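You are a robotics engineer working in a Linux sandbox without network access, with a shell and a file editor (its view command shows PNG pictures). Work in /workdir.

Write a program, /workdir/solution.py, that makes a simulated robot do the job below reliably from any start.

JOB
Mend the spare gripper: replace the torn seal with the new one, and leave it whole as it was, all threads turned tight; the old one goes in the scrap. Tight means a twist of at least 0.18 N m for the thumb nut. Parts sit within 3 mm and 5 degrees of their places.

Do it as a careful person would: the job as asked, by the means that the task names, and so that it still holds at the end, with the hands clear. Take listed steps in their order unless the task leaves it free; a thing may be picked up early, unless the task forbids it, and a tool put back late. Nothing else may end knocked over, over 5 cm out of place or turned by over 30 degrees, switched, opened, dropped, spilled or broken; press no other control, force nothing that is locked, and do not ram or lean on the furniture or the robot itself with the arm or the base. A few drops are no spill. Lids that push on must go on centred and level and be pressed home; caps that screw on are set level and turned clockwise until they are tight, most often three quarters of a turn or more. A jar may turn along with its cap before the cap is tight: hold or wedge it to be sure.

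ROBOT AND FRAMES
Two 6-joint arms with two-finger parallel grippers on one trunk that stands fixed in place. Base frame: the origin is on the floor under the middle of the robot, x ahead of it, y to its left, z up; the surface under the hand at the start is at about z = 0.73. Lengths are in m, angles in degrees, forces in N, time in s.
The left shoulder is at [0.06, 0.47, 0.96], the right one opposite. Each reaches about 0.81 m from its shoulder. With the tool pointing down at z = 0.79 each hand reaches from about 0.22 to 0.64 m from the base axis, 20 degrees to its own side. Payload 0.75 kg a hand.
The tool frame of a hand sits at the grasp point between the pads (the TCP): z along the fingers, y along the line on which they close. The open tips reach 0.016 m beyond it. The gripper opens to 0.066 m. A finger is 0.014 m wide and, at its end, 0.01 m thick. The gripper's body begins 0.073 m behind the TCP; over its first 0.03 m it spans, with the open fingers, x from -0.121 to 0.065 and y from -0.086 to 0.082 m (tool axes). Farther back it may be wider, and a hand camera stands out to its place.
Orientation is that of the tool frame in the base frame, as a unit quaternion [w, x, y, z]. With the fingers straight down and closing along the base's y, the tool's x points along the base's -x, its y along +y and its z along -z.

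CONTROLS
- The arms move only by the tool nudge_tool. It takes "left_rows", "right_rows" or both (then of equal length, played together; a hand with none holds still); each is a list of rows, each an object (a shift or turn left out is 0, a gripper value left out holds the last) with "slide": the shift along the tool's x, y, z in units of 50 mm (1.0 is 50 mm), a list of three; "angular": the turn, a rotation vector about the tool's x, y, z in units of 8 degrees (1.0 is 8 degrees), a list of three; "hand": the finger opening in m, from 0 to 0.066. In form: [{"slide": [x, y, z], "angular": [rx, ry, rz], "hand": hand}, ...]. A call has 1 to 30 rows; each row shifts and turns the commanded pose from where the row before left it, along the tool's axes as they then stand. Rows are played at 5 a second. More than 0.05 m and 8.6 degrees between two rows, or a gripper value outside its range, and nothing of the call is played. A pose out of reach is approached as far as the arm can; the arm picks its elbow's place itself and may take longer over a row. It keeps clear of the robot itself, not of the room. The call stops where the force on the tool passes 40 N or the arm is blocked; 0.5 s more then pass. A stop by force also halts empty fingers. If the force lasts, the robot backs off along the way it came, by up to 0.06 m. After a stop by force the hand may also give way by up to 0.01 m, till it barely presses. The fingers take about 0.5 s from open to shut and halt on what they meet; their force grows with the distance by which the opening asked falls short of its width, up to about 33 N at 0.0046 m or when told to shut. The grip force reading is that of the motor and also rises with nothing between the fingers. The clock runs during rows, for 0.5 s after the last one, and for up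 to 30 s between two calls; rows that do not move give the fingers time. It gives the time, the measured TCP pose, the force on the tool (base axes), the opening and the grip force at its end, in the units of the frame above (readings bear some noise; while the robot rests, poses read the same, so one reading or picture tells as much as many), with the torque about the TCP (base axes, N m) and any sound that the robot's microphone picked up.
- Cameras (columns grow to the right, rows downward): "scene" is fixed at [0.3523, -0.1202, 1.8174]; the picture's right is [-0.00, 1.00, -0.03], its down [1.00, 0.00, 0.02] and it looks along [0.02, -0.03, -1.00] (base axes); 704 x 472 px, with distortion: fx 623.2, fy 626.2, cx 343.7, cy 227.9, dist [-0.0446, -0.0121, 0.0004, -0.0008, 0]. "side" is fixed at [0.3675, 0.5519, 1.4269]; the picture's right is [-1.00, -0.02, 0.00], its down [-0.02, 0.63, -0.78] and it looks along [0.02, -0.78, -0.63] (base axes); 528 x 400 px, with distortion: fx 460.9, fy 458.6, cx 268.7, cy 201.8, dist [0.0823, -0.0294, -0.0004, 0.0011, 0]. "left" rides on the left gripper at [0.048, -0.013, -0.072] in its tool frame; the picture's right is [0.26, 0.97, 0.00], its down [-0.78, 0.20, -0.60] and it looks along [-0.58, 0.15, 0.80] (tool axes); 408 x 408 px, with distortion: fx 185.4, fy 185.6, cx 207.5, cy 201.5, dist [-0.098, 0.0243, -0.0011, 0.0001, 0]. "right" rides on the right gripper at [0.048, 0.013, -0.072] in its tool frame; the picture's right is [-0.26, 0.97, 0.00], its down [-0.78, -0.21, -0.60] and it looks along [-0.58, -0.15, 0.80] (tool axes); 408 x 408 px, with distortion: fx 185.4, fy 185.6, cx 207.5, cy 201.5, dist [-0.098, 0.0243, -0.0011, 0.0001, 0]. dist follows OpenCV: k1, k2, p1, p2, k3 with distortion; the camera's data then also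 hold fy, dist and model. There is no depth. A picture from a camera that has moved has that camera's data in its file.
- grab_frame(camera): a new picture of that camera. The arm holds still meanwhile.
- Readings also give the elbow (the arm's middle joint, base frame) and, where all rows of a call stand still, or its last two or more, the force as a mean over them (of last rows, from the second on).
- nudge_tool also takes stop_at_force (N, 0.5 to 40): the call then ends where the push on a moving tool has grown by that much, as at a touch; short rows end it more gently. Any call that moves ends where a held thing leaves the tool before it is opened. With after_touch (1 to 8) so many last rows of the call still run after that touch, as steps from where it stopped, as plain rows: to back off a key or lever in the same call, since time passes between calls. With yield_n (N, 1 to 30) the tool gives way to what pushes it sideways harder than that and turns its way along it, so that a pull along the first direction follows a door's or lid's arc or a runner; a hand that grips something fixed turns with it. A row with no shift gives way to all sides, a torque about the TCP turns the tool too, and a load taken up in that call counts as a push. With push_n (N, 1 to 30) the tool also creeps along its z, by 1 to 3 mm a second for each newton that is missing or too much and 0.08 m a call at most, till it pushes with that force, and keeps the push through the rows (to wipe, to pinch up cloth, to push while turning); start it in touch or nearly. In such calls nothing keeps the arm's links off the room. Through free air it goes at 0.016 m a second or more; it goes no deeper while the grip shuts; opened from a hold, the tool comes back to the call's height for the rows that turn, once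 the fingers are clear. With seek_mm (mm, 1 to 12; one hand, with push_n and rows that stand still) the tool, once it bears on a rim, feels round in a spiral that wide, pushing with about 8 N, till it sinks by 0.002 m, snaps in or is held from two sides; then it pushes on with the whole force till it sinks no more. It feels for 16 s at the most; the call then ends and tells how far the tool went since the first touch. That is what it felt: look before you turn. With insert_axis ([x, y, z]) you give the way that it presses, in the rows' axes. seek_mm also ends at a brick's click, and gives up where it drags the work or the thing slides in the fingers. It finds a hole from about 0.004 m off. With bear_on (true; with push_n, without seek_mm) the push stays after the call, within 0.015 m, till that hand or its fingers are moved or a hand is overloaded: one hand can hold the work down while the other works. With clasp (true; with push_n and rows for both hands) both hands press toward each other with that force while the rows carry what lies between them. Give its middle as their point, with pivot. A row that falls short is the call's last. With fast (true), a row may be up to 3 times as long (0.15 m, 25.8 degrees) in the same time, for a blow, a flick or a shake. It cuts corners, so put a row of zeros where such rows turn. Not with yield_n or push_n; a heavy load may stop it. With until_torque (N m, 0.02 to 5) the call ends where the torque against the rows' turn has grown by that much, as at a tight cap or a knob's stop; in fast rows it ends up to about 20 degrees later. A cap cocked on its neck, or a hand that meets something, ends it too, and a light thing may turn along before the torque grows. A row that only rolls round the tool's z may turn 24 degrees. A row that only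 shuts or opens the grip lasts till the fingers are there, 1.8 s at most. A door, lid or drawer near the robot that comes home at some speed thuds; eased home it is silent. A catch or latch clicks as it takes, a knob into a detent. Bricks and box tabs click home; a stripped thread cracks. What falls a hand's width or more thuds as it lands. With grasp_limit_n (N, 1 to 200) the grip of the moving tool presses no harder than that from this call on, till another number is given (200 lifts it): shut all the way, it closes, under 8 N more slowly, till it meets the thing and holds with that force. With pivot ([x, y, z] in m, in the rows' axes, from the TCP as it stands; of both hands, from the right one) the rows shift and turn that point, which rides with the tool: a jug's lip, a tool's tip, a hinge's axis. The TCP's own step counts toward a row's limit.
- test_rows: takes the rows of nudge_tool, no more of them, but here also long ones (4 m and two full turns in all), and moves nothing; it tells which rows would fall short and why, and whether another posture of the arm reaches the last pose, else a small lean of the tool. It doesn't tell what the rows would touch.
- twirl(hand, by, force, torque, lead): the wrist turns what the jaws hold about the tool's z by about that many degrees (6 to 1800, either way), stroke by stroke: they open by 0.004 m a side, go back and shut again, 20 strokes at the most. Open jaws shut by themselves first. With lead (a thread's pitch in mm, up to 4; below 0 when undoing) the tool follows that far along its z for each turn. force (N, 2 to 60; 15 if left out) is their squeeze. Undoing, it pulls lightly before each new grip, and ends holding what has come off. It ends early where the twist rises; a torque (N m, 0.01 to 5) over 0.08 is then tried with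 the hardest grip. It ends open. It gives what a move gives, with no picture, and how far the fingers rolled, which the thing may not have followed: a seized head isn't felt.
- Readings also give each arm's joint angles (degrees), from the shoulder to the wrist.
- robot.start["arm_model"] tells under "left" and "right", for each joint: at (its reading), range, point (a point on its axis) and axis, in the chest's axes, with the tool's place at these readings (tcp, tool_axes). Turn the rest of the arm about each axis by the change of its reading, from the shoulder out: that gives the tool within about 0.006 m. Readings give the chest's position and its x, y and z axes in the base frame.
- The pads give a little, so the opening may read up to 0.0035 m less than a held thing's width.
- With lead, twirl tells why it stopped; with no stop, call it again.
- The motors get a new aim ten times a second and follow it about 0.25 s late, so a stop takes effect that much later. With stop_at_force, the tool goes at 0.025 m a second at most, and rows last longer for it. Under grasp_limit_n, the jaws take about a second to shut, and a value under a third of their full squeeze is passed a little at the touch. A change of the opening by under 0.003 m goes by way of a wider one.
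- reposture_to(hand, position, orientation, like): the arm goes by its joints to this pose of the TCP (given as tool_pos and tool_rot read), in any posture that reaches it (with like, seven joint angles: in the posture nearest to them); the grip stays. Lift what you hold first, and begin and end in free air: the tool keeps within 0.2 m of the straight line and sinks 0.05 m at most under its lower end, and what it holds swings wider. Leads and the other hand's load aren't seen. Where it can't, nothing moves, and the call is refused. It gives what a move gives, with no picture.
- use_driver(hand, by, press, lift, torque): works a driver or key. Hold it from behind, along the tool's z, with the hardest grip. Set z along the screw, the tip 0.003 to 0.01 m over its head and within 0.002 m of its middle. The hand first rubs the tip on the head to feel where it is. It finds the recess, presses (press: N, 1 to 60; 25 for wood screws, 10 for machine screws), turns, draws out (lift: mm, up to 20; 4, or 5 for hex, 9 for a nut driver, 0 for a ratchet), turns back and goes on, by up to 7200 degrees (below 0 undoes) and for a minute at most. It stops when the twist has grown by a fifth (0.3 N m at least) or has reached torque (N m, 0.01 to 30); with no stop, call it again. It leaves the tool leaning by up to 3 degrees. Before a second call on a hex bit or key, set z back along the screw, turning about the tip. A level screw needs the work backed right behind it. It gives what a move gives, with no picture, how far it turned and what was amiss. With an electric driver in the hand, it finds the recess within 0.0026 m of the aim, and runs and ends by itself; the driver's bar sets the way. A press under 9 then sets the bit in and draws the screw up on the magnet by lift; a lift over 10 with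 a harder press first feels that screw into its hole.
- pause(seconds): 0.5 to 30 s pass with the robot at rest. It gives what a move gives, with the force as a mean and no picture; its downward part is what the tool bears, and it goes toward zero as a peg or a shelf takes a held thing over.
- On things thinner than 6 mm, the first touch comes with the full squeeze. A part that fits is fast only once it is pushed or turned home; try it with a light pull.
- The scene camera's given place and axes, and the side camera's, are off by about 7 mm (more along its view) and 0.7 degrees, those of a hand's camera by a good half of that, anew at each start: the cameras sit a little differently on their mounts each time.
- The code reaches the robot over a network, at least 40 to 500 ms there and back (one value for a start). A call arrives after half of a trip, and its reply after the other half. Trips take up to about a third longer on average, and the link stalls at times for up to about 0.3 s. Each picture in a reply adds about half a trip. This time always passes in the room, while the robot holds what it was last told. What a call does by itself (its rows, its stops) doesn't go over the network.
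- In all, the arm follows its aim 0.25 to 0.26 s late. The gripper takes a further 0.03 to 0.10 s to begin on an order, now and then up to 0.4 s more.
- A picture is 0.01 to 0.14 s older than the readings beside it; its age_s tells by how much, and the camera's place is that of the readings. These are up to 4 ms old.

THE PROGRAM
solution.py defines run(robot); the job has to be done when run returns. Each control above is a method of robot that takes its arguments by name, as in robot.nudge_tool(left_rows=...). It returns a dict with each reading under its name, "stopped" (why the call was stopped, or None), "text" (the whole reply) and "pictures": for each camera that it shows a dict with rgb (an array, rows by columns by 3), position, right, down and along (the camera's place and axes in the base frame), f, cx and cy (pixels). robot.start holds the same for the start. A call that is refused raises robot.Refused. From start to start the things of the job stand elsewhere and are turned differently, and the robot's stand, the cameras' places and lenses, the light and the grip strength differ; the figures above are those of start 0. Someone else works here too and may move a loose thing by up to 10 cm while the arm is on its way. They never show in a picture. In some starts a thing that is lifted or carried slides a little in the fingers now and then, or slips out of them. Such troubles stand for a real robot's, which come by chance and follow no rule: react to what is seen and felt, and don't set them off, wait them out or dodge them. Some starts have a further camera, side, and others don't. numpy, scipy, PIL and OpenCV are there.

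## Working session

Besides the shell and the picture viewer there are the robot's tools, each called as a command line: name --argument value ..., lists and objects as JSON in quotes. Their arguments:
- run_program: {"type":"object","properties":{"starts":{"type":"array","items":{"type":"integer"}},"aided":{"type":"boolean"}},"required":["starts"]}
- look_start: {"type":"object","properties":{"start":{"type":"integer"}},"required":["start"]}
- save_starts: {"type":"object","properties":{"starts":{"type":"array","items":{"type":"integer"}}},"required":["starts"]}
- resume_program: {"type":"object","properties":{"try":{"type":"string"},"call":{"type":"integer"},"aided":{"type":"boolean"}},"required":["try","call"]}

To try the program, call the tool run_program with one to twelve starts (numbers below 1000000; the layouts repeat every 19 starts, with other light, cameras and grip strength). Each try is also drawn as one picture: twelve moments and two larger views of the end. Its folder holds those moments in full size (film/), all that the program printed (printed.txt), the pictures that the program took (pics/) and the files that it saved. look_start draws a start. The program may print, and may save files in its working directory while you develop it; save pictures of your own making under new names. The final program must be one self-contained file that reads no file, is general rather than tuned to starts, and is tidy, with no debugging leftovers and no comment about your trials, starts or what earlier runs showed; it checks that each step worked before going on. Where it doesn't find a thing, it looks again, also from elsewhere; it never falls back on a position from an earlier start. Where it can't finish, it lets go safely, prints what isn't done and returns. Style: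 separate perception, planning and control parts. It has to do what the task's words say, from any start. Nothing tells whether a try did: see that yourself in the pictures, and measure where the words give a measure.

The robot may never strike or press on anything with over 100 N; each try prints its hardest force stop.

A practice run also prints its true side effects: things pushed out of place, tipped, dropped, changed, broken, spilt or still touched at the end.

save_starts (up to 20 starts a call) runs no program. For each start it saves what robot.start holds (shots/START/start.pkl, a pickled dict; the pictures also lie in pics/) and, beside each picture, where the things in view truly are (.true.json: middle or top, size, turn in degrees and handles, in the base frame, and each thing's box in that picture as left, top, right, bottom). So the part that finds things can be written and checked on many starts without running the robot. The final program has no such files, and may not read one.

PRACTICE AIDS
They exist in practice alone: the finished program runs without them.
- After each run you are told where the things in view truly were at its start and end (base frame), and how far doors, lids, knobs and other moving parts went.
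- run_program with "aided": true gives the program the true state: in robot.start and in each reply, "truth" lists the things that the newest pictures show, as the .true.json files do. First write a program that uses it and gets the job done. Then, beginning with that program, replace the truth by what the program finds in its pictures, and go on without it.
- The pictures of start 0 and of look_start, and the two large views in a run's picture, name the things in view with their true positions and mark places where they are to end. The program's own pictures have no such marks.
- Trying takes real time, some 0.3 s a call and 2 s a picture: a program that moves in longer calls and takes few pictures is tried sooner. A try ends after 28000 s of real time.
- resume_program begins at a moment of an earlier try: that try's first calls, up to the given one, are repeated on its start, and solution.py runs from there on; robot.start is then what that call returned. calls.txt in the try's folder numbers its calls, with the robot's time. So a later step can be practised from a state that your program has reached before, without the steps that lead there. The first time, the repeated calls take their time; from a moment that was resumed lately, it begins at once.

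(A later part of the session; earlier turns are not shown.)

```bash
cd /workdir; cat src/g_arm.py devlog.py expbase.py exp3.py dev.py t3.py mont.py
```

```text
# ----------------------------------------------------------------------------
# Control: one arm
# ----------------------------------------------------------------------------

def reading_pose(reply, side):
    w, x, y, z = reply[side + "_tool_rot"]
    return pose(reply[side + "_tool_pos"], Rotation.from_quat([x, y, z, w]).as_matrix())


def between(A, B, part):
    return pose(A[:3, 3] + part * (B[:3, 3] - A[:3, 3]), A[:3, :3] @ rot(part * rotvec(A[:3, :3].T @ B[:3, :3])))


class View:
    """A hand camera's picture, with the arm's angles and the jaws that stand in its way."""

    def __init__(self, arm, picture):
        self.arm, self.picture = arm, picture
        self.q = arm.linkage.angles(picture.reported @ inv(arm.given_mount))
        self.jaws = jaws_shape(arm.width)

    @property
    def camera(self):
        return self.arm.calibration.true_tool(self.arm.side, self.q) @ self.arm.mount


class Arm:
    """Moves one hand to true poses in spite of its joints' offsets, sag and friction."""

    STICTION = np.array([0.2, 0.8, 0.35, 0.17, 0.22, 0.21]) * DEG

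    def __init__(self, robot, side, linkage, calibration):
        self.robot, self.side, self.linkage, self.calibration = robot, side, linkage, calibration
        self.reply = robot.start
        self.command = reading_pose(self.reply, side)
        self.given_mount = inv(self.command) @ Picture(robot.start["pictures"][side]).reported
        self.mount = self.given_mount
        self.sag = np.array([0, -0.4, 0, 0, 0, 0]) * DEG
        self.held = None

    @property
    def q(self):
        return self.linkage.angles(reading_pose(self.reply, self.side))

    @property
    def tool(self):
        return self.calibration.true_tool(self.side, self.q)

    @property
    def width(self):
        return self.reply[self.side + "_gripper_width"]

    @property
    def force(self):
        return np.array(self.reply[self.side + "_wrist_force"])

    def angles_for(self, T):
        return self.calibration.angles_for(self.side, T)

    def look(self):
        return View(self, Picture(self.robot.grab_frame(camera=self.side)["pictures"][self.side]))

    def play(self, aims, hand=None, **options):
        """Commands the angles one after another, a row each; returns why the arm stopped early, if it did."""
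        rows = []
        for q in aims:
            target = self.linkage.tool(q + self.sag)
            whole = gap(self.command, target)
            parts = int(np.ceil(max(np.linalg.norm(whole[:3]) / 0.045, np.linalg.norm(whole[3:]) / (8 * DEG), 1e-6)))
            for remaining in range(parts, 0, -1):
                reached = between(self.command, target, 1 / remaining)
                move, self.command = gap(self.command, reached), reached
                rows.append({"slide": (move[:3] / 0.05).tolist(), "angular": (move[3:] / (8 * DEG)).tolist()})
        if hand is not None:
            rows[0]["hand"] = float(hand)
        for first in range(0, len(rows), 30):
            self.reply = self.robot.nudge_tool(**{self.side + "_rows": rows[first:first + 30]}, **options)
            if self.reply["stopped"]:
                self.resume()
                return self.reply["stopped"]
        return None

    def resume(self):
        """Takes the command up again after the robot has moved or stopped the hand by itself."""
        self.command = reading_pose(self.reply, self.side)

    def follow(self, path, hand=None, **options):
        """Runs along a list of angles, leading each joint by its friction, and relaxes at the end."""
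        steps = np.diff([self.q, *path], axis=0)
        lead = np.clip(steps / (0.08 * DEG), -1, 1) * self.STICTION
        return self.play([*(np.array(path) + lead), path[-1] + lead[-1], path[-1]], hand, **options)

    def line(self, start, end, pace):
        move = gap(start, end)
        count = int(np.ceil(max(np.linalg.norm(move[:3]) / pace, np.linalg.norm(move[3:]) / (7 * DEG), 1e-6)))
        return [self.angles_for(between(start, end, (k + 1) / count)) for k in range(count)]

    def glide(self, T, pace=0.012, hand=None, **options):
        return self.follow(self.line(self.tool, T, pace), hand, **options)

    def grip(self, width, **options):
        self.reply = self.robot.nudge_tool(**{self.side + "_rows": [{"hand": float(width)}, {}, {}]}, **options)
        return self.width

    def error(self, T, point=(0, 0, 0)):
        """How far a point of the tool is from where it would be with the tool at T, and the turn that is missing."""
        now = self.tool
        return apply(T, point) - apply(now, point), rotvec(T[:3, :3] @ now[:3, :3].T)

    def settle(self, T, across=1.0 * MM, height=1.5 * MM, point=(0, 0, 0), tries=8):
        """Brings the tool to T in free air; the last millimetre sideways is done by the wrist alone."""
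        for _ in range(tries):
            miss, twist = self.error(T, point)
            sideways, rough = np.linalg.norm(miss[:2]), abs(miss[2]) > height or np.linalg.norm(twist) > 1.0 * DEG
            if sideways < across and not rough:
                return True
            now = self.q
            if rough or sideways > 2 * MM:
                change = self.angles_for(T) - now
            else:
                lever = self.linkage.jacobian(now, apply(reading_pose(self.reply, self.side), point))
                change = np.zeros(6)
                change[3:5] = np.linalg.lstsq(lever[:2, 3:5], miss[:2], rcond=None)[0]
            push = np.clip(change / (0.08 * DEG), -1, 1) * self.STICTION
            if self.play([now + change + push] * 2 + [now + change]):
                return False
            self.sag = self.sag + 0.5 * (now + change - self.q) * (np.abs(change) > 0.05 * DEG)
        return False


import pickle as _pickle, os as _os
np.set_printoptions(precision=2,suppress=True,linewidth=190)
def fmt(t): return '[%s | %s]'%(' '.join('%6.1f'%(x/MM) for x in t[:3]),' '.join('%5.1f'%(x/DEG) for x in t[3:]))
class Logged:
    def __init__(s, robot):
        s._r = robot; s.start = robot.start; s.Refused = robot.Refused; s.log = [("start", {}, s._strip(robot.start))]; s.calls=0; s.truth=robot.start.get('truth',[])
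    @staticmethod
    def _strip(r):
        r = dict(r)
        r["pictures"] = {c: {k: v for k, v in p.items() if k != "rgb"} for c, p in (r.get("pictures") or {}).items()}
        return r
    def __getattr__(s, name):
        def call(**kw):
            r = getattr(s._r, name)(**kw); s.calls+=1
            s.log.append((name, kw, s._strip(r)))
            if name=='grab_frame': s.truth=r.get('truth',[])
            return r
        return call
    def note(s, kind, **kw):
        s.log.append((kind, kw, {}))
    def save(s):
        _pickle.dump(s.log, open("log.pkl", "wb"))
    def checkpoint(s,name,obj):
        G=globals()
        class P(_pickle.Pickler):
            def persistent_id(p,o):
                if o is s: return ('robot',)
                if isinstance(o,type) and G.get(o.__name__) is o and o.__module__==Logged.__module__: return ('cls',o.__name__)
        with open('ck_%s.pkl'%name,'wb') as f: P(f).dump((s.calls,obj))
        print('CHECKPOINT',name,'call',s.calls)
    def restore(s,path):
        G=globals()
        class U(_pickle.Unpickler):
            def persistent_load(u,i): return s if i[0]=='robot' else G[i[1]]
        s.calls,obj=U(open(path,'rb')).load()
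        return obj
SEATS={'plate':shift(z=BODY_TOP+SEAL_THICK),'torn':shift(z=BODY_TOP),'nut+':shift(0,STUD_Y,PLATE_TOP),'nut-':shift(0,-STUD_Y,PLATE_TOP),
  'finger+':shift(0,POST_Y,PLATE_TOP+MM),'finger-':upright((0,-POST_Y,PLATE_TOP+MM),np.pi)}
SH={'plate':slab_shape(mm(27.8,77.7),PLATE_THICK,ANY,DARK),'torn':slab_shape(mm(27,77),SEAL_THICK,YELLOW,DARK),'seal':slab_shape(mm(27,77),SEAL_THICK,BLUE,YELLOW),'nut':nut_shape(),'finger':finger_shape()}
class X:
    def __init__(s,robot):
        s.robot=robot;st=robot.start
        chest=pose(st['chest position'],Rotation.from_matrix(np.array(st['chest axes']).T).as_matrix())
        LK={k:Linkage(st['arm_model'][k],chest) for k in ('left','right')}
        s.cal=cal=Calibration(LK,{k:LK[k].angles(reading_pose(st,k)) for k in LK})
        c=[t['centre'] for t in st['truth'] if t['name']=='cover plate'][0]
        cal.place_stand(upright((c[0],c[1],.73)));cal.covariance[24,24]=cal.covariance[25,25]=.002**2;cal.covariance[27,27]=(1*DEG)**2;cal.covariance[26,26]=.001**2
        s.L,s.R=[Arm(robot,k,LK[k],cal) for k in LK]
        s.on=dict(SEATS)
    def look(s,arm=None,rounds=1):
        arm=arm or s.R;cal=s.cal
        v=arm.look();S=Shape().include(stand_shape())
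        for n,T in s.on.items(): S.include(SH[n.strip('+-')],T)
        S.done();bl=[(v.jaws,inv(arm.mount),1*MM)]
        if arm.held: bl.append((SH[arm.held[0]],inv(arm.mount)@arm.held[1],2*MM))
        T0,C=cal.expect(arm.side,v.q,arm.mount);T=T0
        for _ in range(rounds):
            F=fit_shape(v.picture,S,T,C,bl)
            if F is None: print('look: nothing');return v
            T=F.T
        A=adjoint(inv(arm.mount@T0));print('look',s.robot.calls,fmt(np.linalg.solve(A,gap(T0,T))),'match %.2f n %.0f'%(F.match,F.count))
        s.robot.note('fit',T=T,mount=arm.mount,on=dict(s.on),width=arm.width,held=arm.held,stand=cal.stand())
        if F.match>.5: cal.update(arm.side,v.q,arm.mount,F)
        return v
    def peek(s,arm=None):
        arm=arm or s.R;v=arm.look();s.robot.note('fit',T=inv(v.camera)@s.cal.stand(),mount=arm.mount,on=dict(s.on),width=arm.width,held=arm.held,stand=s.cal.stand(),rough=True);return v
    def truth(s,*names):
        for t in s.robot.truth:
            if any(n in t['name'] for n in names): print('   true',t['name'],t.get('centre'),t.get('yaw'),t.get('tilt'),t.get('foot_top_z'))
    def at(s,x,y,z,yaw): return s.cal.stand()@upright((x,y,z),yaw*DEG)@FLIP
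    def say(s,tag,R=None):
        R=R or s.R;k=R.side
        print(tag,fmt(gap(s.cal.stand(),R.tool@inv(FLIP))),'q5 %.1f'%(R.q[5]/DEG),'F',R.force,'M',R.reply[k+'_moment'],'w',R.width,R.reply[k+'_finger_force'],R.reply['stopped'] or '',{k:v for k,v in R.reply.items() if not k.startswith(('left','right','chest','text','truth','pictures','stopped'))})
    def roll(s,angle,rate=20*DEG,rise=0.0,R=None,**o):
        R=R or s.R;n=int(np.ceil(abs(angle)/rate));rows=[{'angular':[0,0,angle/n/(8*DEG)]} for _ in range(n)]
        R.reply=s.robot.nudge_tool(**{R.side+'_rows':rows},**o)
        if R.reply['stopped']: R.resume()
        else: R.command=R.command@turn(z=angle)
    def setup(s):
        L,R,at=s.L,s.R,s.at
        L.glide(upright((0.3,0.3,1.05))@FLIP,.03)
        R.glide(at(-.02,0,.30,0),.03)
        v=R.look();T=inv(R.given_mount);A=adjoint(R.given_mount)
        for _ in range(2): T=fit_shape(v.picture,v.jaws,T,A@spread(3.5,.3)@A.T).T
        R.mount=inv(T)
        s.look(R,3)
        R.glide(at(0,-.03,.27,90),.03);s.look()
    def fingers(s):
        R,at=s.R,s.at
        spots={'finger+':(-.10,-.20),'finger-':(-.10,-.29)}
        for name,yaw in (('finger+',90),('finger-',-90)):
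            y=SEATS[name][1,3]-np.sign(yaw)*.003
            R.glide(at(0,y,.25,0),.03) if yaw<0 else 0
            R.glide(at(0,y,.25,yaw),.03,hand=.044);s.look()
            G=at(0,y,.180,yaw);R.glide(G,.008);R.settle(G);s.say('at finger')
            R.grip(0);s.say('shut')
            R.held=('finger',inv(R.tool)@s.cal.stand()@SEATS[name]);del s.on[name]
            R.glide(at(0,y,.27,yaw),.006);s.say('up');s.look()
            x,y=spots[name]
            R.glide(at(x,y,.27,0),.03);R.glide(at(x,y,.06,0),.02);R.glide(at(x,y,.047,0),.003);s.say('down')
            R.grip(.044);R.held=None;R.glide(at(x,y,.12,0),.01);s.peek();s.truth('finger');R.glide(at(x,y,.27,0),.03)
    def locate(s,kind,T,cov,R=None):
        R=R or s.R;v=R.look();bl=[(v.jaws,inv(R.mount),1*MM)]
        P=inv(v.camera)@T
        for _ in range(2): F=fit_shape(v.picture,SH[kind],P,cov,bl);P=F.T;cov=cov/2
        N=v.camera@F.T;print('locate',kind,fmt(gap(T,N)),'match %.2f n %.0f'%(F.match,F.count),N[:3,3]*1e3);s.robot.note('part',kind_=kind,T=F.T,mount=R.mount,width=R.width)
        return upright(N[:3,3],yaw_of(N))
    def inhand(s,R=None,v=None,cov=spread((1.5,1.5,1.5),(2,1,1))):
        R=R or s.R;v=v or R.look();bl=[(v.jaws,inv(R.mount),1*MM)];kind,H=R.held
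        F=fit_shape(v.picture,SH[kind],inv(R.mount)@H,cov,bl);N=R.mount@F.T
        print('inhand',kind,fmt(gap(H,N)),'match %.2f n %.0f'%(F.match,F.count),'hold',fmt(gap(FLIP,N)),'sd',fmt(np.sqrt(np.diag(F.covariance))));R.held=(kind,N);s.robot.note('part',kind_=kind,T=F.T,mount=R.mount,width=R.width)
    def sayp(s,tag):
        R=s.R;k='right';print(tag,'part',fmt(gap(s.cal.stand(),R.tool@R.held[1])),'F',R.force,'M',R.reply[k+'_moment'],'w',R.width,R.reply['stopped'] or '',R.reply.get('heard',''))
def run(robot):
    robot=Logged(robot)
    try: main(robot)
    finally: robot.save()
def main(robot):
    s=robot.restore('/workdir/runs/007_start0/ck_s8.pkl');R,at=s.R,s.at
    R.glide(at(0,-STUD_Y,.156,-90),.004);R.settle(at(0,-STUD_Y,.156,-90));R.grip(0);s.say('shut')
    R.held=('nut',inv(R.tool)@s.cal.stand()@shift(z=.006)@SEATS['nut-']);del s.on['nut-'];s.inhand()
    def aim(z,dx=0,dy=0): return s.cal.stand()@shift(dx,dy-STUD_Y,z)@inv(R.held[1])
    for dx,dy in ((0,0),(.001,0),(0,.0015),(-.002,0),(0,-.0025),(.003,0),(0,0)):
        R.glide(aim(.148),.003);v=s.look();s.inhand(v=v);ok=R.settle(aim(.1455,dx,dy),across=.0005,point=R.held[1][:3,3],tries=5);s.sayp('above %s %s %s'%(dx,dy,ok))
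        R.glide(aim(.134,dx,dy),.002);s.sayp('   down')
    robot.checkpoint('nuton',s)
    total=0
    for k in range(12):
        R.grip(.035);s.roll(-(R.q[5]+135*DEG));R.grip(0)
        R.play([R.angles_for(shift(z=-.003)@R.tool)]);s.say('pressed')
        if total<5.2*360:
            s.roll(270*DEG,until_torque=.1);total+=270;s.say('rolled %d'%total);s.peek();s.truth('nut')
        else:
            for j in range(27):
                s.roll(10*DEG);total+=10;s.say('rolled %d'%total)
                if abs(R.reply['right_moment'][2])>.12: s.peek();s.truth('nut')
                if abs(R.reply['right_moment'][2])>.2: robot.checkpoint('snug',s);break
            else: continue
            break
    for j in range(12):
        s.roll(3*DEG);s.say('more');s.peek();s.truth('nut')
import glob,pickle,json,sys,os
for _f in sorted(glob.glob('/workdir/src/[a-y]_*.py')):
    exec(compile(open(_f).read(),_f,'exec'))
from mont import mont
np.set_printoptions(precision=2,suppress=True,linewidth=170)
def load_pic(path):
    d=json.load(open(path+'.json')); d['rgb']=cv2.imread(path+'.png')[:,:,::-1]
    return Picture(d)
def overlay(pic,items,scale=4,box=None,pad=15,size=None,gamma=1.0):
    outs=[Outline(pic,s,T,b) for s,T,b in items]
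    px=np.concatenate([o.pixel for o in outs])
    if box is None:
        if len(px)==0: box=(0,0,pic.width,pic.height)
        else:
            lo=np.maximum(px.min(0)-pad,0).astype(int);hi=np.minimum(px.max(0)+pad,[pic.width,pic.height]).astype(int)
            box=(lo[0],lo[1],hi[0],hi[1])
    if size: scale=size/max(box[2]-box[0],box[3]-box[1])
    im=cv2.resize(pic.rgb[box[1]:box[3],box[0]:box[2],::-1],None,fx=scale,fy=scale,interpolation=cv2.INTER_CUBIC)
    im=(255*(im/255.)**gamma).astype(np.uint8)
    cols=[(0,255,0),(255,0,255),(255,255,0),(0,128,255)]
    for k,o in enumerate(outs):
        for p in o.pixel:
            q=((p-box[:2]+.5)*scale-.5)*16
            cv2.circle(im,(int(q[0]),int(q[1])),16,cols[k%4],-1,cv2.LINE_AA,4)
    return im
def fmt(t): return '[%s | %s]'%(' '.join('%6.1f'%(x/MM) for x in t[:3]),' '.join('%5.1f'%(x/DEG) for x in t[3:]))
def qpose(p,q): return pose(p,Rotation.from_quat([q[1],q[2],q[3],q[0]]).as_matrix())
def bundle(build,par,free,groups,rounds=4,sig=0.7,prior_sd=2.0,verbose=True):
    """build(par,key)->Shape; groups: dict(T,prior,cov,views=[(pic,key,blockers)])"""
    p0=dict(par)
    for it in range(rounds):
        n=len(free);H=np.eye(n)/prior_sd**2;g=np.array([(p0[k]-par[k])/prior_sd**2 for k in free]);back=[];ss=0;sw=0
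        cache={}
        for G in groups:
            A=np.zeros((6+n,6+n));b=np.zeros(6+n)
            for pic,key,bl in G['views']:
                if key not in cache:
                    s=build(par,key);ds=[]
                    for k in free:
                        e=1e-4
                        s2=build({**par,k:par[k]+e},key)
                        if len(s2.point)!=len(s.point): e=-e;s2=build({**par,k:par[k]+e},key)
                        ds.append((s2.point-s.point)/e)
                    cache[key]=(s,np.array(ds))
                s,ds=cache[key]
                o=Outline(pic,s,G['T'],bl)
                if len(o.index)<5: continue
                ev=EdgeEvidence(pic,o,4)
                w,aim=ev.equations(np.zeros(len(o.index)),sig)
                J=np.c_[o.jacobian,np.einsum('knj,nj->nk',ds[:,o.index],o.jacobian[:,:3])]
                ss+=w@aim**2;sw+=w.sum()
                w=w/0.5**2
                A+=J.T@(J*w[:,None]);b+=J.T@(w*aim)
            P=np.linalg.inv(G['cov']);A[:6,:6]+=P;b[:6]+=P@gap(G['T'],G['prior'])
            Ai=np.linalg.inv(A[:6,:6])
            H+=A[6:,6:]-A[6:,:6]@Ai@A[:6,6:];g+=b[6:]-A[6:,:6]@Ai@b[:6]
            back.append((Ai,A[:6,6:],b[:6]))
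        d=np.linalg.solve(H,g);sd=np.sqrt(np.diag(np.linalg.inv(H)))
        for k,x in zip(free,d): par[k]+=x
        for G,(Ai,B,b) in zip(groups,back): G['T']=G['T']@step(Ai@(b-B@d))
    if verbose: print('rms %.3f n %.0f'%(np.sqrt(ss/sw),sw),' '.join('%s=%.2f(%.2f)'%(k,par[k],s) for k,s in zip(free,sd)))
    return par
def load_run(d):
    log=pickle.load(open(d+'/log.pkl','rb'))
    files=sorted(f[:-4] for f in glob.glob(d+'/pics/*.png') if not os.path.basename(f).startswith('000_'))
    k=0
    for name,kw,r in log:
        for c in (r.get('pictures') or {}):
            if name=='start': r['pictures'][c]['file']=d+'/pics/000_'+c
            else:
                assert files[k].endswith(c),(files[k],c); r['pictures'][c]['file']=files[k];k+=1
    return log
from dev import *
def things(k):
    out={}
    for f in glob.glob(f'shots/{k}/pics/*.true.json'):
        for t in json.load(open(f))['things']:
            if 'centre' in t: out[(t['name'],tuple(t['centre']))]=t
    return list(out.values())
if __name__=='__main__':
    ims=[]
    for k in range(19):
        im=np.full((330,470,3),255,np.uint8);px=lambda p:(int((p[1]+.68)*360),int(p[0]*360))
        for t in things(k):
            c=t['centre'];s=t['size'];a=t['yaw']*DEG
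            if t['name'] in('thumb nut','gripper finger','torn seal','seal block'): continue
            P=apply(upright(c,a),np.array([[1,1,0],[-1,1,0],[-1,-1,0],[1,-1,0]])*np.array(s)/2)
            cv2.polylines(im,[np.array([px(p) for p in P])],True,{'seal':(255,0,0),'scrap tray':(0,0,255),'cover plate':(0,0,0),'leaflet':(0,150,0)}.get(t['name'],(150,150,150)),1)
            if t['name']=='leaflet' or k==0: print(k,t['name'],c,s,t['yaw'],t['tilt'],t['foot_top_z'])
        for y in(.47,-.47): cv2.circle(im,px((.06,y)),int(.585*360),(200,200,0),1)
        cv2.line(im,px((.193,-1)),px((.193,1)),(0,0,0))
        ims.append(im)
    mont(ims,4,'tmp/m.png',1,[str(k) for k in range(19)])
    st=pickle.load(open('shots/0/start.pkl','rb'));chest=pose(st['chest position']);L=Linkage(st['arm_model']['right'],chest);print(L.upper,L.fore,L.hand,L.shoulder)
import sys,cv2,numpy as np
def mont(ims,cols,out,scale=1,labels=None):
    ims=[cv2.resize(i,None,fx=scale,fy=scale,interpolation=cv2.INTER_CUBIC if scale>1 else cv2.INTER_AREA) if scale!=1 else i.copy() for i in ims]
    h=max(i.shape[0] for i in ims);w=max(i.shape[1] for i in ims)
    rows=(len(ims)+cols-1)//cols
    M=np.zeros((rows*h,cols*w,3),np.uint8)
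    for k,i in enumerate(ims):
        if labels: cv2.putText(i,labels[k],(3,14),cv2.FONT_HERSHEY_SIMPLEX,0.5,(0,255,255),1)
        M[k//cols*h:k//cols*h+i.shape[0],k%cols*w:k%cols*w+i.shape[1]]=i
    cv2.imwrite(out,M)
if __name__=='__main__':
    cols=int(sys.argv[1]);scale=float(sys.argv[2]);fs=sys.argv[3:]
    mont([cv2.imread(f) for f in fs],cols,'/workdir/tmp/m.png',scale,[f.split('/')[-1][:-4] for f in fs])
```

```bash
cd /workdir; ls runs; cat runs/011_start0/printed.txt | cut -c1-230 | head -120
```

```text
002_start7
003_start0
003_start7
004_start0
005_start0
006_start0
007_start0
008_start0
009_start0
010_start0
011_start0
shut [  -0.1  -62.0  157.0 |   0.1   1.1 -90.0] q5 131.3 F [1.1 0.8 0.7] M [-0.08, 0.14, -0.02] w 0.0246 32.9  {'time': 201.0}
inhand nut [  -0.1    1.3    0.4 |   0.5  -0.2  -0.0] match 0.97 n 40 hold [  -0.0    0.2  -19.6 |   0.5  -0.8  90.0] sd [   0.3    0.4    0.5 |   1.3   0.9   1.0]
look 133 [   0.2    0.0   -0.3 |   0.1   0.1   0.0] match 0.91 n 211
inhand nut [   0.0    0.1    0.1 |   0.4  -0.1  -0.0] match 0.97 n 40 hold [  -0.2    0.2  -19.5 |   1.0  -0.6  90.0] sd [   0.3    0.4    0.5 |   1.3   0.9   1.0]
above 0 0 False part [  -0.4  -63.1  144.9 |   0.1   0.2  -0.4] F [ 0.1  0.3 -1.1] M [-0.01, 0.05, 0.03] w 0.0246  
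   down part [  -0.3  -62.0  137.5 |   0.4  -0.0  -0.4] F [-4.4 -2.3 -1.4] M [0.19, -0.29, -0.02] w 0.0246  
look 141 [  -0.2    0.2    0.0 |   0.0   0.1   0.0] match 0.90 n 213
inhand nut [   0.0    0.1    0.0 |   0.6  -0.1  -0.0] match 1.00 n 40 hold [  -0.2    0.2  -19.5 |   1.5  -0.2  90.0] sd [   0.2    0.4    0.5 |   1.3   0.9   1.0]
above 0.001 0 True part [   1.1  -63.3  146.7 |  -0.1  -0.2  -0.3] F [-1.7 -2.3 -1.5] M [0.01, -0.14, 0.01] w 0.0246  
   down part [   3.1  -62.1  142.3 |   0.5  -0.5   0.2] F [-1.5 -0.7 10.1] M [-0.12, 0.11, 0.04] w 0.0246  
look 148 [   0.0    0.0   -0.0 |   0.0   0.1  -0.0] match 0.90 n 212
inhand nut [  -0.0    0.2    0.5 |   0.1   0.3  -0.0] match 1.00 n 40 hold [  -0.4    0.2  -18.9 |   1.3   0.0  90.0] sd [   0.2    0.4    0.5 |   1.3   0.9   1.0]
above 0 0.0015 False part [   0.1  -61.5  146.9 |  -0.1  -0.1  -0.1] F [-1.4 -2.1 -1.2] M [0.03, -0.1, 0.01] w 0.0246  
   down part [  -0.3  -60.7  137.2 |   0.1  -0.1  -0.0] F [-0.4 -0.9  2.2] M [-0.07, -0.03, 0.01] w 0.0241  
look 156 [   0.0   -0.3   -0.2 |   0.0   0.1  -0.0] match 0.90 n 201
inhand nut [   0.1   -0.8    0.2 |   0.7  -0.2  -0.0] match 1.00 n 38 hold [   0.4    0.3  -18.8 |   2.1   0.5  90.0] sd [   0.3    0.4    0.5 |   1.3   0.9   1.0]
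above -0.002 0 False part [  -0.9  -63.4  141.7 |  -0.1   0.0  -0.1] F [ 15.9  11.6 -20.1] M [-0.04, -0.06, 0.03] w 0.0241  
   down part [  -0.6  -63.4  141.5 |   0.0   0.0  -0.3] F [ 8.   4.6 -7.4] M [0.03, -0.17, -0.04] w 0.0241  
look 164 [  -0.4   -0.2   -0.1 |   0.0   0.1   0.0] match 0.88 n 199
inhand nut [  -0.9    2.4   -0.2 |  -0.1   0.0   0.0] match 0.26 n 38 hold [  -2.0   -0.6  -19.0 |   2.0   0.4  90.0] sd [   0.4    0.6    1.4 |   2.0   1.0   1.0]
above 0 -0.0025 False part [  -1.4  -63.5  146.8 |   0.1   0.0   0.2] F [ 10.   10.1 -17.6] M [0.0, -0.05, 0.02] w 0.0238  
   down part [  -0.9  -63.4  146.5 |   0.5  -0.3   0.1] F [2.8 4.6 3.7] M [-0.02, 0.03, 0.01] w 0.0238  
look 172 [   0.2    0.4   -0.0 |   0.0  -0.0   0.0] match 0.86 n 216
inhand nut [  -0.0   -0.0   -0.0 |   0.0   0.0  -0.0] match 0.00 n 12 hold [  -2.0   -0.6  -19.0 |   2.0   0.4  90.0] sd [   1.5    1.5    1.5 |   2.0   1.0   1.0]
above 0.003 0 False part [   3.6  -64.0  149.7 |   0.1  -0.3   0.1] F [-0.8 -1.   6.7] M [0.0, 0.1, -0.01] w 0.0  
   down part [   4.0  -63.8  149.5 |   0.6  -0.8   0.5] F [-7.7 -5.7 21.4] M [-0.05, 0.34, 0.07] w 0.0  
look 180 [   0.0    0.2    0.2 |   0.0   0.0   0.0] match 0.89 n 213
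inhand nut [  -3.0    3.3   -0.1 |  -0.3  -0.2   0.0] match 0.86 n 14 hold [  -5.3   -3.6  -19.0 |   1.9   0.0  90.0] sd [   0.3    0.5    1.4 |   1.9   1.0   1.0]
above 0 0 False part [   0.3  -60.8  149.6 |   0.4  -0.3   0.2] F [-5.4 -1.5 13.1] M [0.09, -0.18, 0.05] w 0.0  
   down part [   0.3  -60.7  149.8 |   0.5  -0.7   0.4] F [-3.4 -1.5  1.6] M [0.09, -0.09, -0.02] w 0.0 stopped in row 9 (right hand): the force on the tool passed its limit at 45 N (the readings are from after the stop); the comm
CHECKPOINT nuton call 186
pressed [   5.2  -66.3  168.8 |   0.5   1.1 176.4] q5 -134.8 F [-4.1 -1.  11.7] M [0.03, 0.08, 0.04] w 0.0 25.7  {'time': 281.8, 'stops so far': '1, the hardest at 45 N'}
rolled 270 [   1.7  -59.8  168.1 |  -0.3  -0.2 -92.7] q5 135.1 F [-4.2  0.1 11.3] M [0.23, -0.15, 0.04] w 0.0 26.4  {'time': 286.0, 'stops so far': '1, the hardest at 45 N'}
   true thumb nut [0.414, -0.067, 0.869] -90.0 0 [0.861, 0.877]
   true thumb nut [0.414, -0.193, 0.874] -103.0 0 [0.866, 0.882]
pressed [   2.8  -62.0  158.1 |   0.9   1.1 176.6] q5 -134.5 F [-0.7  0.5 17.6] M [-0.08, 0.28, 0.01] w 0.0236 33.4  {'time': 293.2, 'stops so far': '1, the hardest at 45 N'}
rolled 540 [  -0.1  -58.9  156.3 |  -0.8   0.2 -92.6] q5 134.9 F [-2.6  2.1 10.5] M [0.08, 0.19, -0.01] w 0.0236 33.1  {'time': 298.8, 'stops so far': '1, the hardest at 45 N'}
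   true thumb nut [0.414, -0.067, 0.869] -90.0 0 [0.861, 0.877]
   true thumb nut [0.414, -0.193, 0.874] -165.0 0 [0.866, 0.882]
pressed [   3.3  -62.0  147.5 |   1.1   1.5 176.3] q5 -134.2 F [-4.4 -1.8 13.4] M [0.06, 0.22, -0.01] w 0.0242 32.8  {'time': 305.9, 'stops so far': '1, the hardest at 45 N'}
rolled 810 [   2.4  -64.1  147.4 |   1.1   1.9 141.1] q5 -99.3 F [-2.9 -1.2  2.8] M [0.1, -0.59, -0.41] w 0.0242 33.4 stopped in row 3 (right hand): the torque grew by the amount asked; the commanded pose is now the measured one {
   true thumb nut [0.414, -0.067, 0.869] -90.0 0 [0.861, 0.877]
   true thumb nut [0.414, -0.193, 0.874] -75.0 0 [0.866, 0.882]
pressed [   3.5  -62.2  147.6 |   1.1   1.1 179.7] q5 -137.7 F [-1.8  1.1 15.2] M [-0.06, 0.04, 0.0] w 0.024 33.4  {'time': 312.1, 'stops so far': '1, the hardest at 45 N'}
rolled 1080 [   1.6  -65.2  147.4 |   0.4   1.9 122.5] q5 -80.4 F [-2.3 -1.   4.5] M [0.02, -0.6, -0.27] w 0.024 33.4 stopped in row 4 (right hand): the torque grew by the amount asked; the commanded pose is now the measured one {
   true thumb nut [0.414, -0.067, 0.869] -90.0 0 [0.861, 0.877]
   true thumb nut [0.414, -0.193, 0.874] -128.0 0 [0.866, 0.882]
pressed [   2.1  -61.9  147.4 |   1.0   1.3 178.8] q5 -136.5 F [-5.1 -2.3 15.8] M [-0.03, 0.09, 0.01] w 0.0242 32.7  {'time': 318.9, 'stops so far': '1, the hardest at 45 N'}
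rolled 1350 [   1.7  -62.0  147.3 |   0.9   1.3 175.5] q5 -133.3 F [-0.6  0.3  3.8] M [-0.14, -0.02, -0.02] w 0.0242 33.3 stopped in row 2 (right hand): the torque grew by the amount asked; the commanded pose is now the measured o
   true thumb nut [0.414, -0.067, 0.869] -90.0 0 [0.861, 0.877]
   true thumb nut [0.414, -0.193, 0.874] -115.0 0 [0.866, 0.882]
pressed [   1.8  -61.9  147.4 |   0.8   1.4 177.4] q5 -135.0 F [-1.7 -1.4 15. ] M [0.11, 0.22, 0.02] w 0.0243 32.3  {'time': 324.4, 'stops so far': '1, the hardest at 45 N'}
rolled 1620 [   1.2  -63.1  147.2 |   0.6   1.7 147.6] q5 -105.3 F [-1.2  0.   0.9] M [0.02, -0.2, 0.02] w 0.0242 32.7 stopped in row 3 (right hand): the torque grew by the amount asked; the commanded pose is now the measured one 
   true thumb nut [0.414, -0.067, 0.869] -90.0 0 [0.861, 0.877]
   true thumb nut [0.414, -0.193, 0.874] -141.0 0 [0.866, 0.882]
pressed [   1.3  -62.2  147.4 |   0.8   1.6 177.5] q5 -135.1 F [-2.4 -1.6 14.8] M [0.11, 0.1, 0.05] w 0.0243 33.3  {'time': 330.5, 'stops so far': '1, the hardest at 45 N'}
rolled 1890 [   0.5  -62.7  147.2 |   0.4   1.7 138.5] q5 -96.1 F [-2.6 -0.6  0.2] M [0.11, -0.43, -0.01] w 0.0239 33.0 stopped in row 4 (right hand): the torque grew by the amount asked; the commanded pose is now the measured one
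   true thumb nut [0.414, -0.067, 0.869] -90.0 0 [0.861, 0.877]
   true thumb nut [0.414, -0.193, 0.874] 176.0 0 [0.866, 0.882]
pressed [   0.7  -62.2  147.4 |   0.8   1.5 177.5] q5 -135.0 F [-4.2 -1.5 15.1] M [-0.01, 0.21, -0.08] w 0.0238 32.9  {'time': 336.9, 'stops so far': '1, the hardest at 45 N'}
rolled 1900 [   0.8  -62.2  147.3 |   0.5   1.7 168.4] q5 -125.8 F [-6.5 -4.3 16.7] M [0.29, -0.05, 0.04] w 0.0238 32.7  {'time': 337.7, 'stops so far': '1, the hardest at 45 N'}
rolled 1910 [   0.7  -62.5  147.1 |   0.5   1.5 157.9] q5 -115.5 F [-4.4 -1.8 16.1] M [0.16, 0.12, 0.05] w 0.0238 33.0  {'time': 338.7, 'stops so far': '1, the hardest at 45 N'}
rolled 1920 [   0.8  -62.4  147.1 |   0.3   1.4 148.4] q5 -106.0 F [-6.4 -2.8 15. ] M [0.33, -0.05, 0.02] w 0.0238 33.2  {'time': 339.7, 'stops so far': '1, the hardest at 45 N'}
rolled 1930 [   0.7  -62.5  147.1 |   0.1   1.6 138.2] q5 -95.6 F [-3.5 -2.4 17.4] M [0.18, 0.16, 0.07] w 0.0238 32.7  {'time': 340.6, 'stops so far': '1, the hardest at 45 N'}
rolled 1940 [   0.6  -62.6  147.0 |   0.0   1.4 130.1] q5 -87.6 F [-7.2 -4.8 15.4] M [0.52, -0.17, 0.27] w 0.0238 33.4  {'time': 341.4, 'stops so far': '1, the hardest at 45 N'}
   true thumb nut [0.414, -0.067, 0.869] -90.0 0 [0.861, 0.877]
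   true thumb nut [0.414, -0.193, 0.874] 129.0 0 [0.866, 0.882]
CHECKPOINT snug call 238
more [   0.6  -62.7  147.0 |   0.0   1.4 126.5] q5 -84.0 F [-5.8 -2.9 17. ] M [0.38, -0.03, 0.25] w 0.0238 33.0  {'time': 342.4, 'stops so far': '1, the hardest at 45 N'}
   true thumb nut [0.414, -0.067, 0.869] -90.0 0 [0.861, 0.877]
   true thumb nut [0.414, -0.193, 0.874] 125.0 0 [0.866, 0.882]
more [   0.5  -62.7  147.0 |  -0.0   1.4 123.2] q5 -80.7 F [-5.8 -4.9 16.1] M [0.49, -0.11, 0.24] w 0.0238 33.0  {'time': 343.6, 'stops so far': '1, the hardest at 45 N'}
   true thumb nut [0.414, -0.067, 0.869] -90.0 0 [0.861, 0.877]
   true thumb nut [0.414, -0.193, 0.874] 122.0 0 [0.866, 0.882]
more [   0.5  -62.7  146.9 |  -0.1   1.4 120.6] q5 -78.1 F [-4.4 -2.2 16.7] M [0.35, 0.08, 0.22] w 0.0238 33.0  {'time': 344.7, 'stops so far': '1, the hardest at 45 N'}
   true thumb nut [0.414, -0.067, 0.869] -90.0 0 [0.861, 0.877]
   true thumb nut [0.414, -0.193, 0.874] 119.0 0 [0.866, 0.882]
more [   0.4  -62.7  147.0 |  -0.2   1.4 117.7] q5 -75.1 F [-3.9 -3.1 16.5] M [0.39, 0.0, 0.27] w 0.0238 33.0  {'time': 345.7, 'stops so far': '1, the hardest at 45 N'}
   true thumb nut [0.414, -0.067, 0.869] -90.0 0 [0.861, 0.877]
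   true thumb nut [0.414, -0.193, 0.874] 116.0 0 [0.866, 0.882]
more [   0.4  -62.8  146.9 |  -0.1   1.4 114.6] q5 -72.1 F [-6.2 -3.7 16.4] M [0.45, -0.11, 0.29] w 0.0238 32.8  {'time': 346.7, 'stops so far': '1, the hardest at 45 N'}
   true thumb nut [0.414, -0.067, 0.869] -90.0 0 [0.861, 0.877]
   true thumb nut [0.414, -0.193, 0.874] 113.0 0 [0.866, 0.882]
more [   0.3  -62.8  146.9 |  -0.1   1.4 111.6] q5 -69.2 F [-4.5 -3.1 17.5] M [0.29, 0.02, 0.24] w 0.0238 32.2  {'time': 347.7, 'stops so far': '1, the hardest at 45 N'}
   true thumb nut [0.414, -0.067, 0.869] -90.0 0 [0.861, 0.877]
   true thumb nut [0.414, -0.193, 0.874] 111.0 0 [0.866, 0.882]
more [   0.3  -62.8  146.9 |  -0.3   1.4 108.6] q5 -66.0 F [-6.3 -4.9 18.6] M [0.32, -0.04, 0.25] w 0.0238 33.1  {'time': 348.7, 'stops so far': '1, the hardest at 45 N'}
   true thumb nut [0.414, -0.067, 0.869] -90.0 0 [0.861, 0.877]
   true thumb nut [0.414, -0.193, 0.874] 108.0 0 [0.866, 0.882]
more [   0.3  -63.0  147.1 |  -0.3   1.3 105.8] q5 -63.2 F [-6.9 -5.2 17.3] M [0.34, -0.06, 0.28] w 0.0238 33.0  {'time': 349.7, 'stops so far': '1, the hardest at 45 N'}
   true thumb nut [0.414, -0.067, 0.869] -90.0 0 [0.861, 0.877]
   true thumb nut [0.414, -0.193, 0.874] 105.0 0 [0.866, 0.882]
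more [   0.2  -63.0  147.1 |  -0.3   1.4 102.8] q5 -60.3 F [-7.4 -3.7 16.1] M [0.4, -0.15, 0.21] w 0.0238 32.4  {'time': 350.8, 'stops so far': '1, the hardest at 45 N'}
   true thumb nut [0.414, -0.067, 0.869] -90.0 0 [0.861, 0.877]
   true thumb nut [0.414, -0.193, 0.874] 102.0 0 [0.866, 0.882]
more [   0.2  -63.0  147.1 |  -0.4   1.4  99.7] q5 -57.1 F [-6.2 -4.1 15.9] M [0.38, -0.13, 0.27] w 0.0238 33.2  {'time': 351.8, 'stops so far': '1, the hardest at 45 N'}
   true thumb nut [0.414, -0.067, 0.869] -90.0 0 [0.861, 0.877]
   true thumb nut [0.414, -0.193, 0.874] 99.0 0 [0.866, 0.882]
more [   0.1  -63.0  147.1 |  -0.4   1.2  96.7] q5 -54.1 F [-7.  -4.4 16.4] M [0.42, -0.16, 0.26] w 0.0238 33.2  {'time': 352.8, 'stops so far': '1, the hardest at 45 N'}
   true thumb nut [0.414, -0.067, 0.869] -90.0 0 [0.861, 0.877]
   true thumb nut [0.414, -0.193, 0.874] 95.0 0 [0.866, 0.882]
more [   0.0  -63.0  147.0 |  -0.4   1.4  93.7] q5 -51.1 F [-6.1 -3.9 15.3] M [0.39, -0.12, 0.24] w 0.0238 33.4  {'time': 353.9, 'stops so far': '1, the hardest at 45 N'}
   true thumb nut [0.414, -0.067, 0.869] -90.0 0 [0.861, 0.877]
   true thumb nut [0.414, -0.193, 0.874] 93.0 0 [0.866, 0.882]
```

View /workdir/start0/pics/000_scene.png

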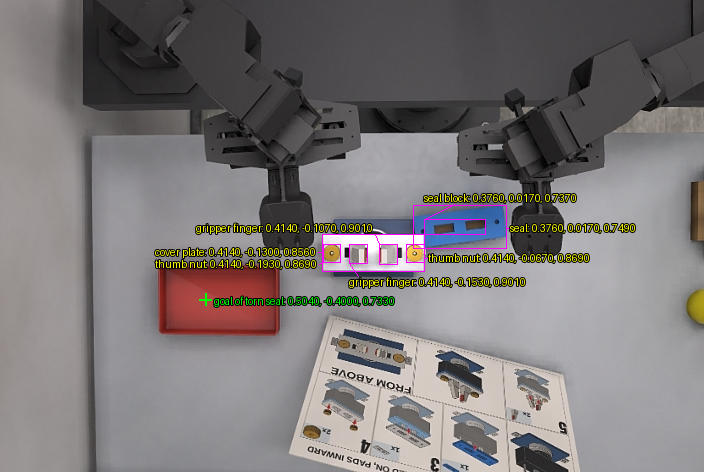

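View /workdir/runs/011_start0/film.png

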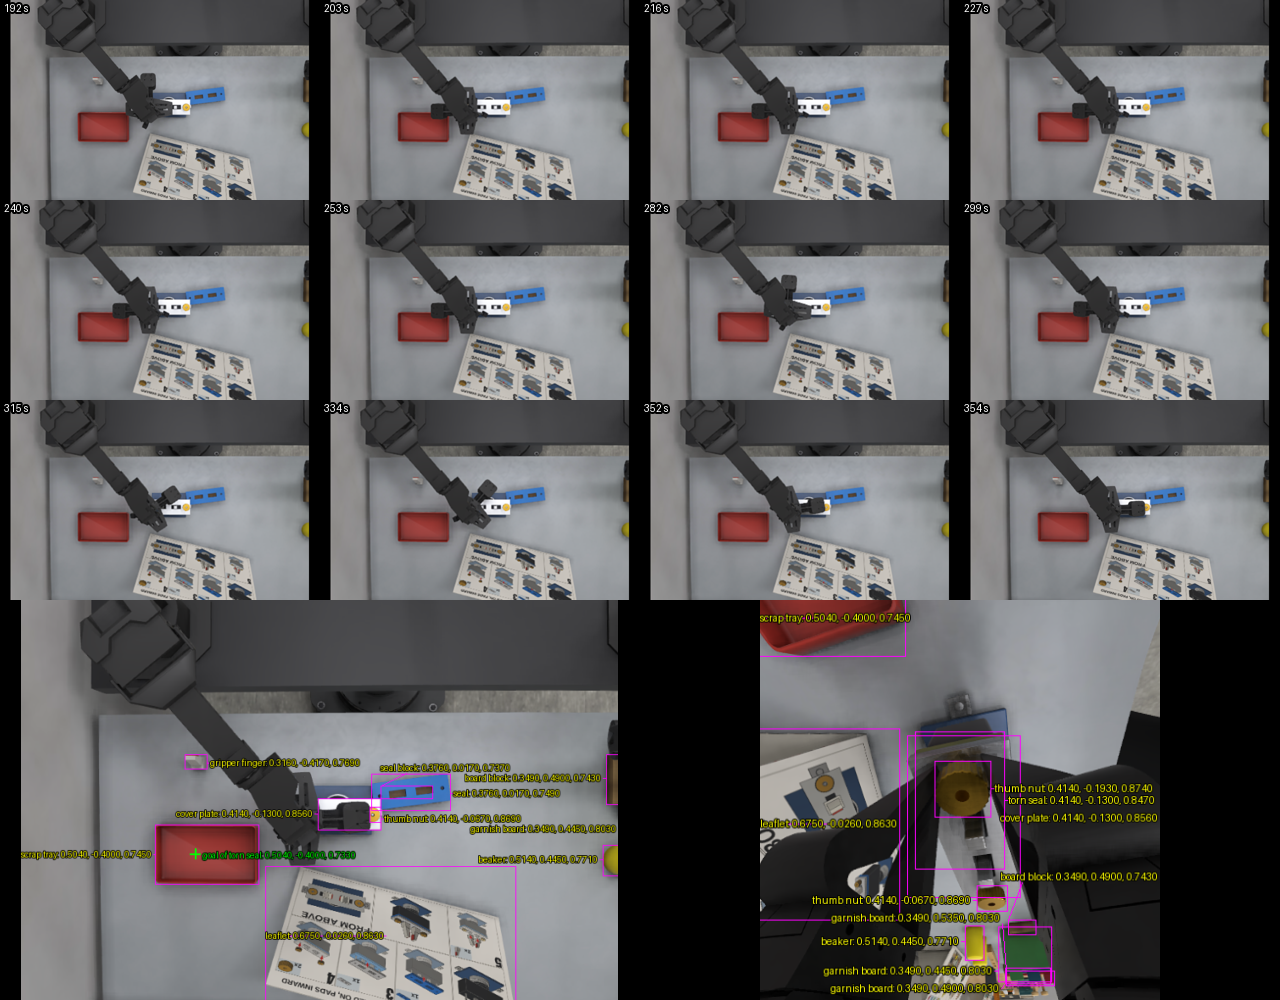

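```bash
cd /workdir; for d in runs/*; do echo $d $(wc -l < $d/calls.txt) $(ls $d | grep -E 'ck_|log' | tr '\n' ' ') ; head -2 $d/calls.txt | cut -c1-150; done; grep -h restore runs/*/solution.py 2>/dev/null | grep -v def | head; ls runs/008_start0
```

```text
runs/002_start7 59 log.pkl
1 2.5 s nudge_tool
2 4.6 s nudge_tool
runs/003_start0 109 log.pkl
1 2.4 s nudge_tool
2 4.9 s nudge_tool
runs/003_start7 109 log.pkl
1 2.8 s nudge_tool
2 5.4 s nudge_tool
runs/004_start0 152 log.pkl
1 2.4 s nudge_tool
2 5.9 s nudge_tool
runs/005_start0 80 log.pkl
1 3.2 s nudge_tool
2 5.6 s nudge_tool
runs/006_start0 92 ck_nut.pkl ck_s0.pkl ck_s1.pkl ck_s2.pkl ck_s3.pkl ck_s4.pkl log.pkl
1 3.2 s nudge_tool
2 5.6 s nudge_tool
runs/007_start0 192 ck_off.pkl ck_s10.pkl ck_s11.pkl ck_s12.pkl ck_s13.pkl ck_s14.pkl ck_s15.pkl ck_s5.pkl ck_s6.pkl ck_s7.pkl ck_s8.pkl ck_s9.pkl log.pkl
1 3.2 s nudge_tool
2 5.6 s nudge_tool
runs/008_start0 276 ck_bare.pkl ck_plate.pkl ck_torn.pkl log.pkl
1 3.2 s nudge_tool
2 5.6 s nudge_tool
runs/009_start0 402 ck_nutabove.pkl ck_nuton.pkl ck_plateheld.pkl ck_sealheld.pkl log.pkl
1 3.2 s nudge_tool
2 5.6 s nudge_tool
runs/010_start0 310 log.pkl
1 3.2 s nudge_tool
2 5.6 s nudge_tool
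runs/011_start0 262 ck_nuton.pkl ck_snug.pkl log.pkl
1 3.2 s nudge_tool
2 5.6 s nudge_tool
    s=robot.restore('/workdir/runs/006_start0/ck_s4.pkl');R,at=s.R,s.at
    s=robot.restore('/workdir/runs/007_start0/ck_s8.pkl');R,at=s.R,s.at
    s=robot.restore('/workdir/runs/008_start0/ck_bare.pkl');R,at=s.R,s.at
    s=robot.restore('/workdir/runs/008_start0/ck_plate.pkl');R,at=s.R,s.at
    s=robot.restore('/workdir/runs/007_start0/ck_s8.pkl');R,at=s.R,s.at
calls.txt
ck_bare.pkl
ck_plate.pkl
ck_torn.pkl
film
film.png
log.pkl
pics
printed.txt
solution.py
```

```bash
cd /workdir; python3 mont.py 5 0.45 $(for k in $(seq 0 18); do echo shots/$k/pics/000_scene.png; done) 2>&1 || ls shots/0/pics
```

```text
(no output)
```

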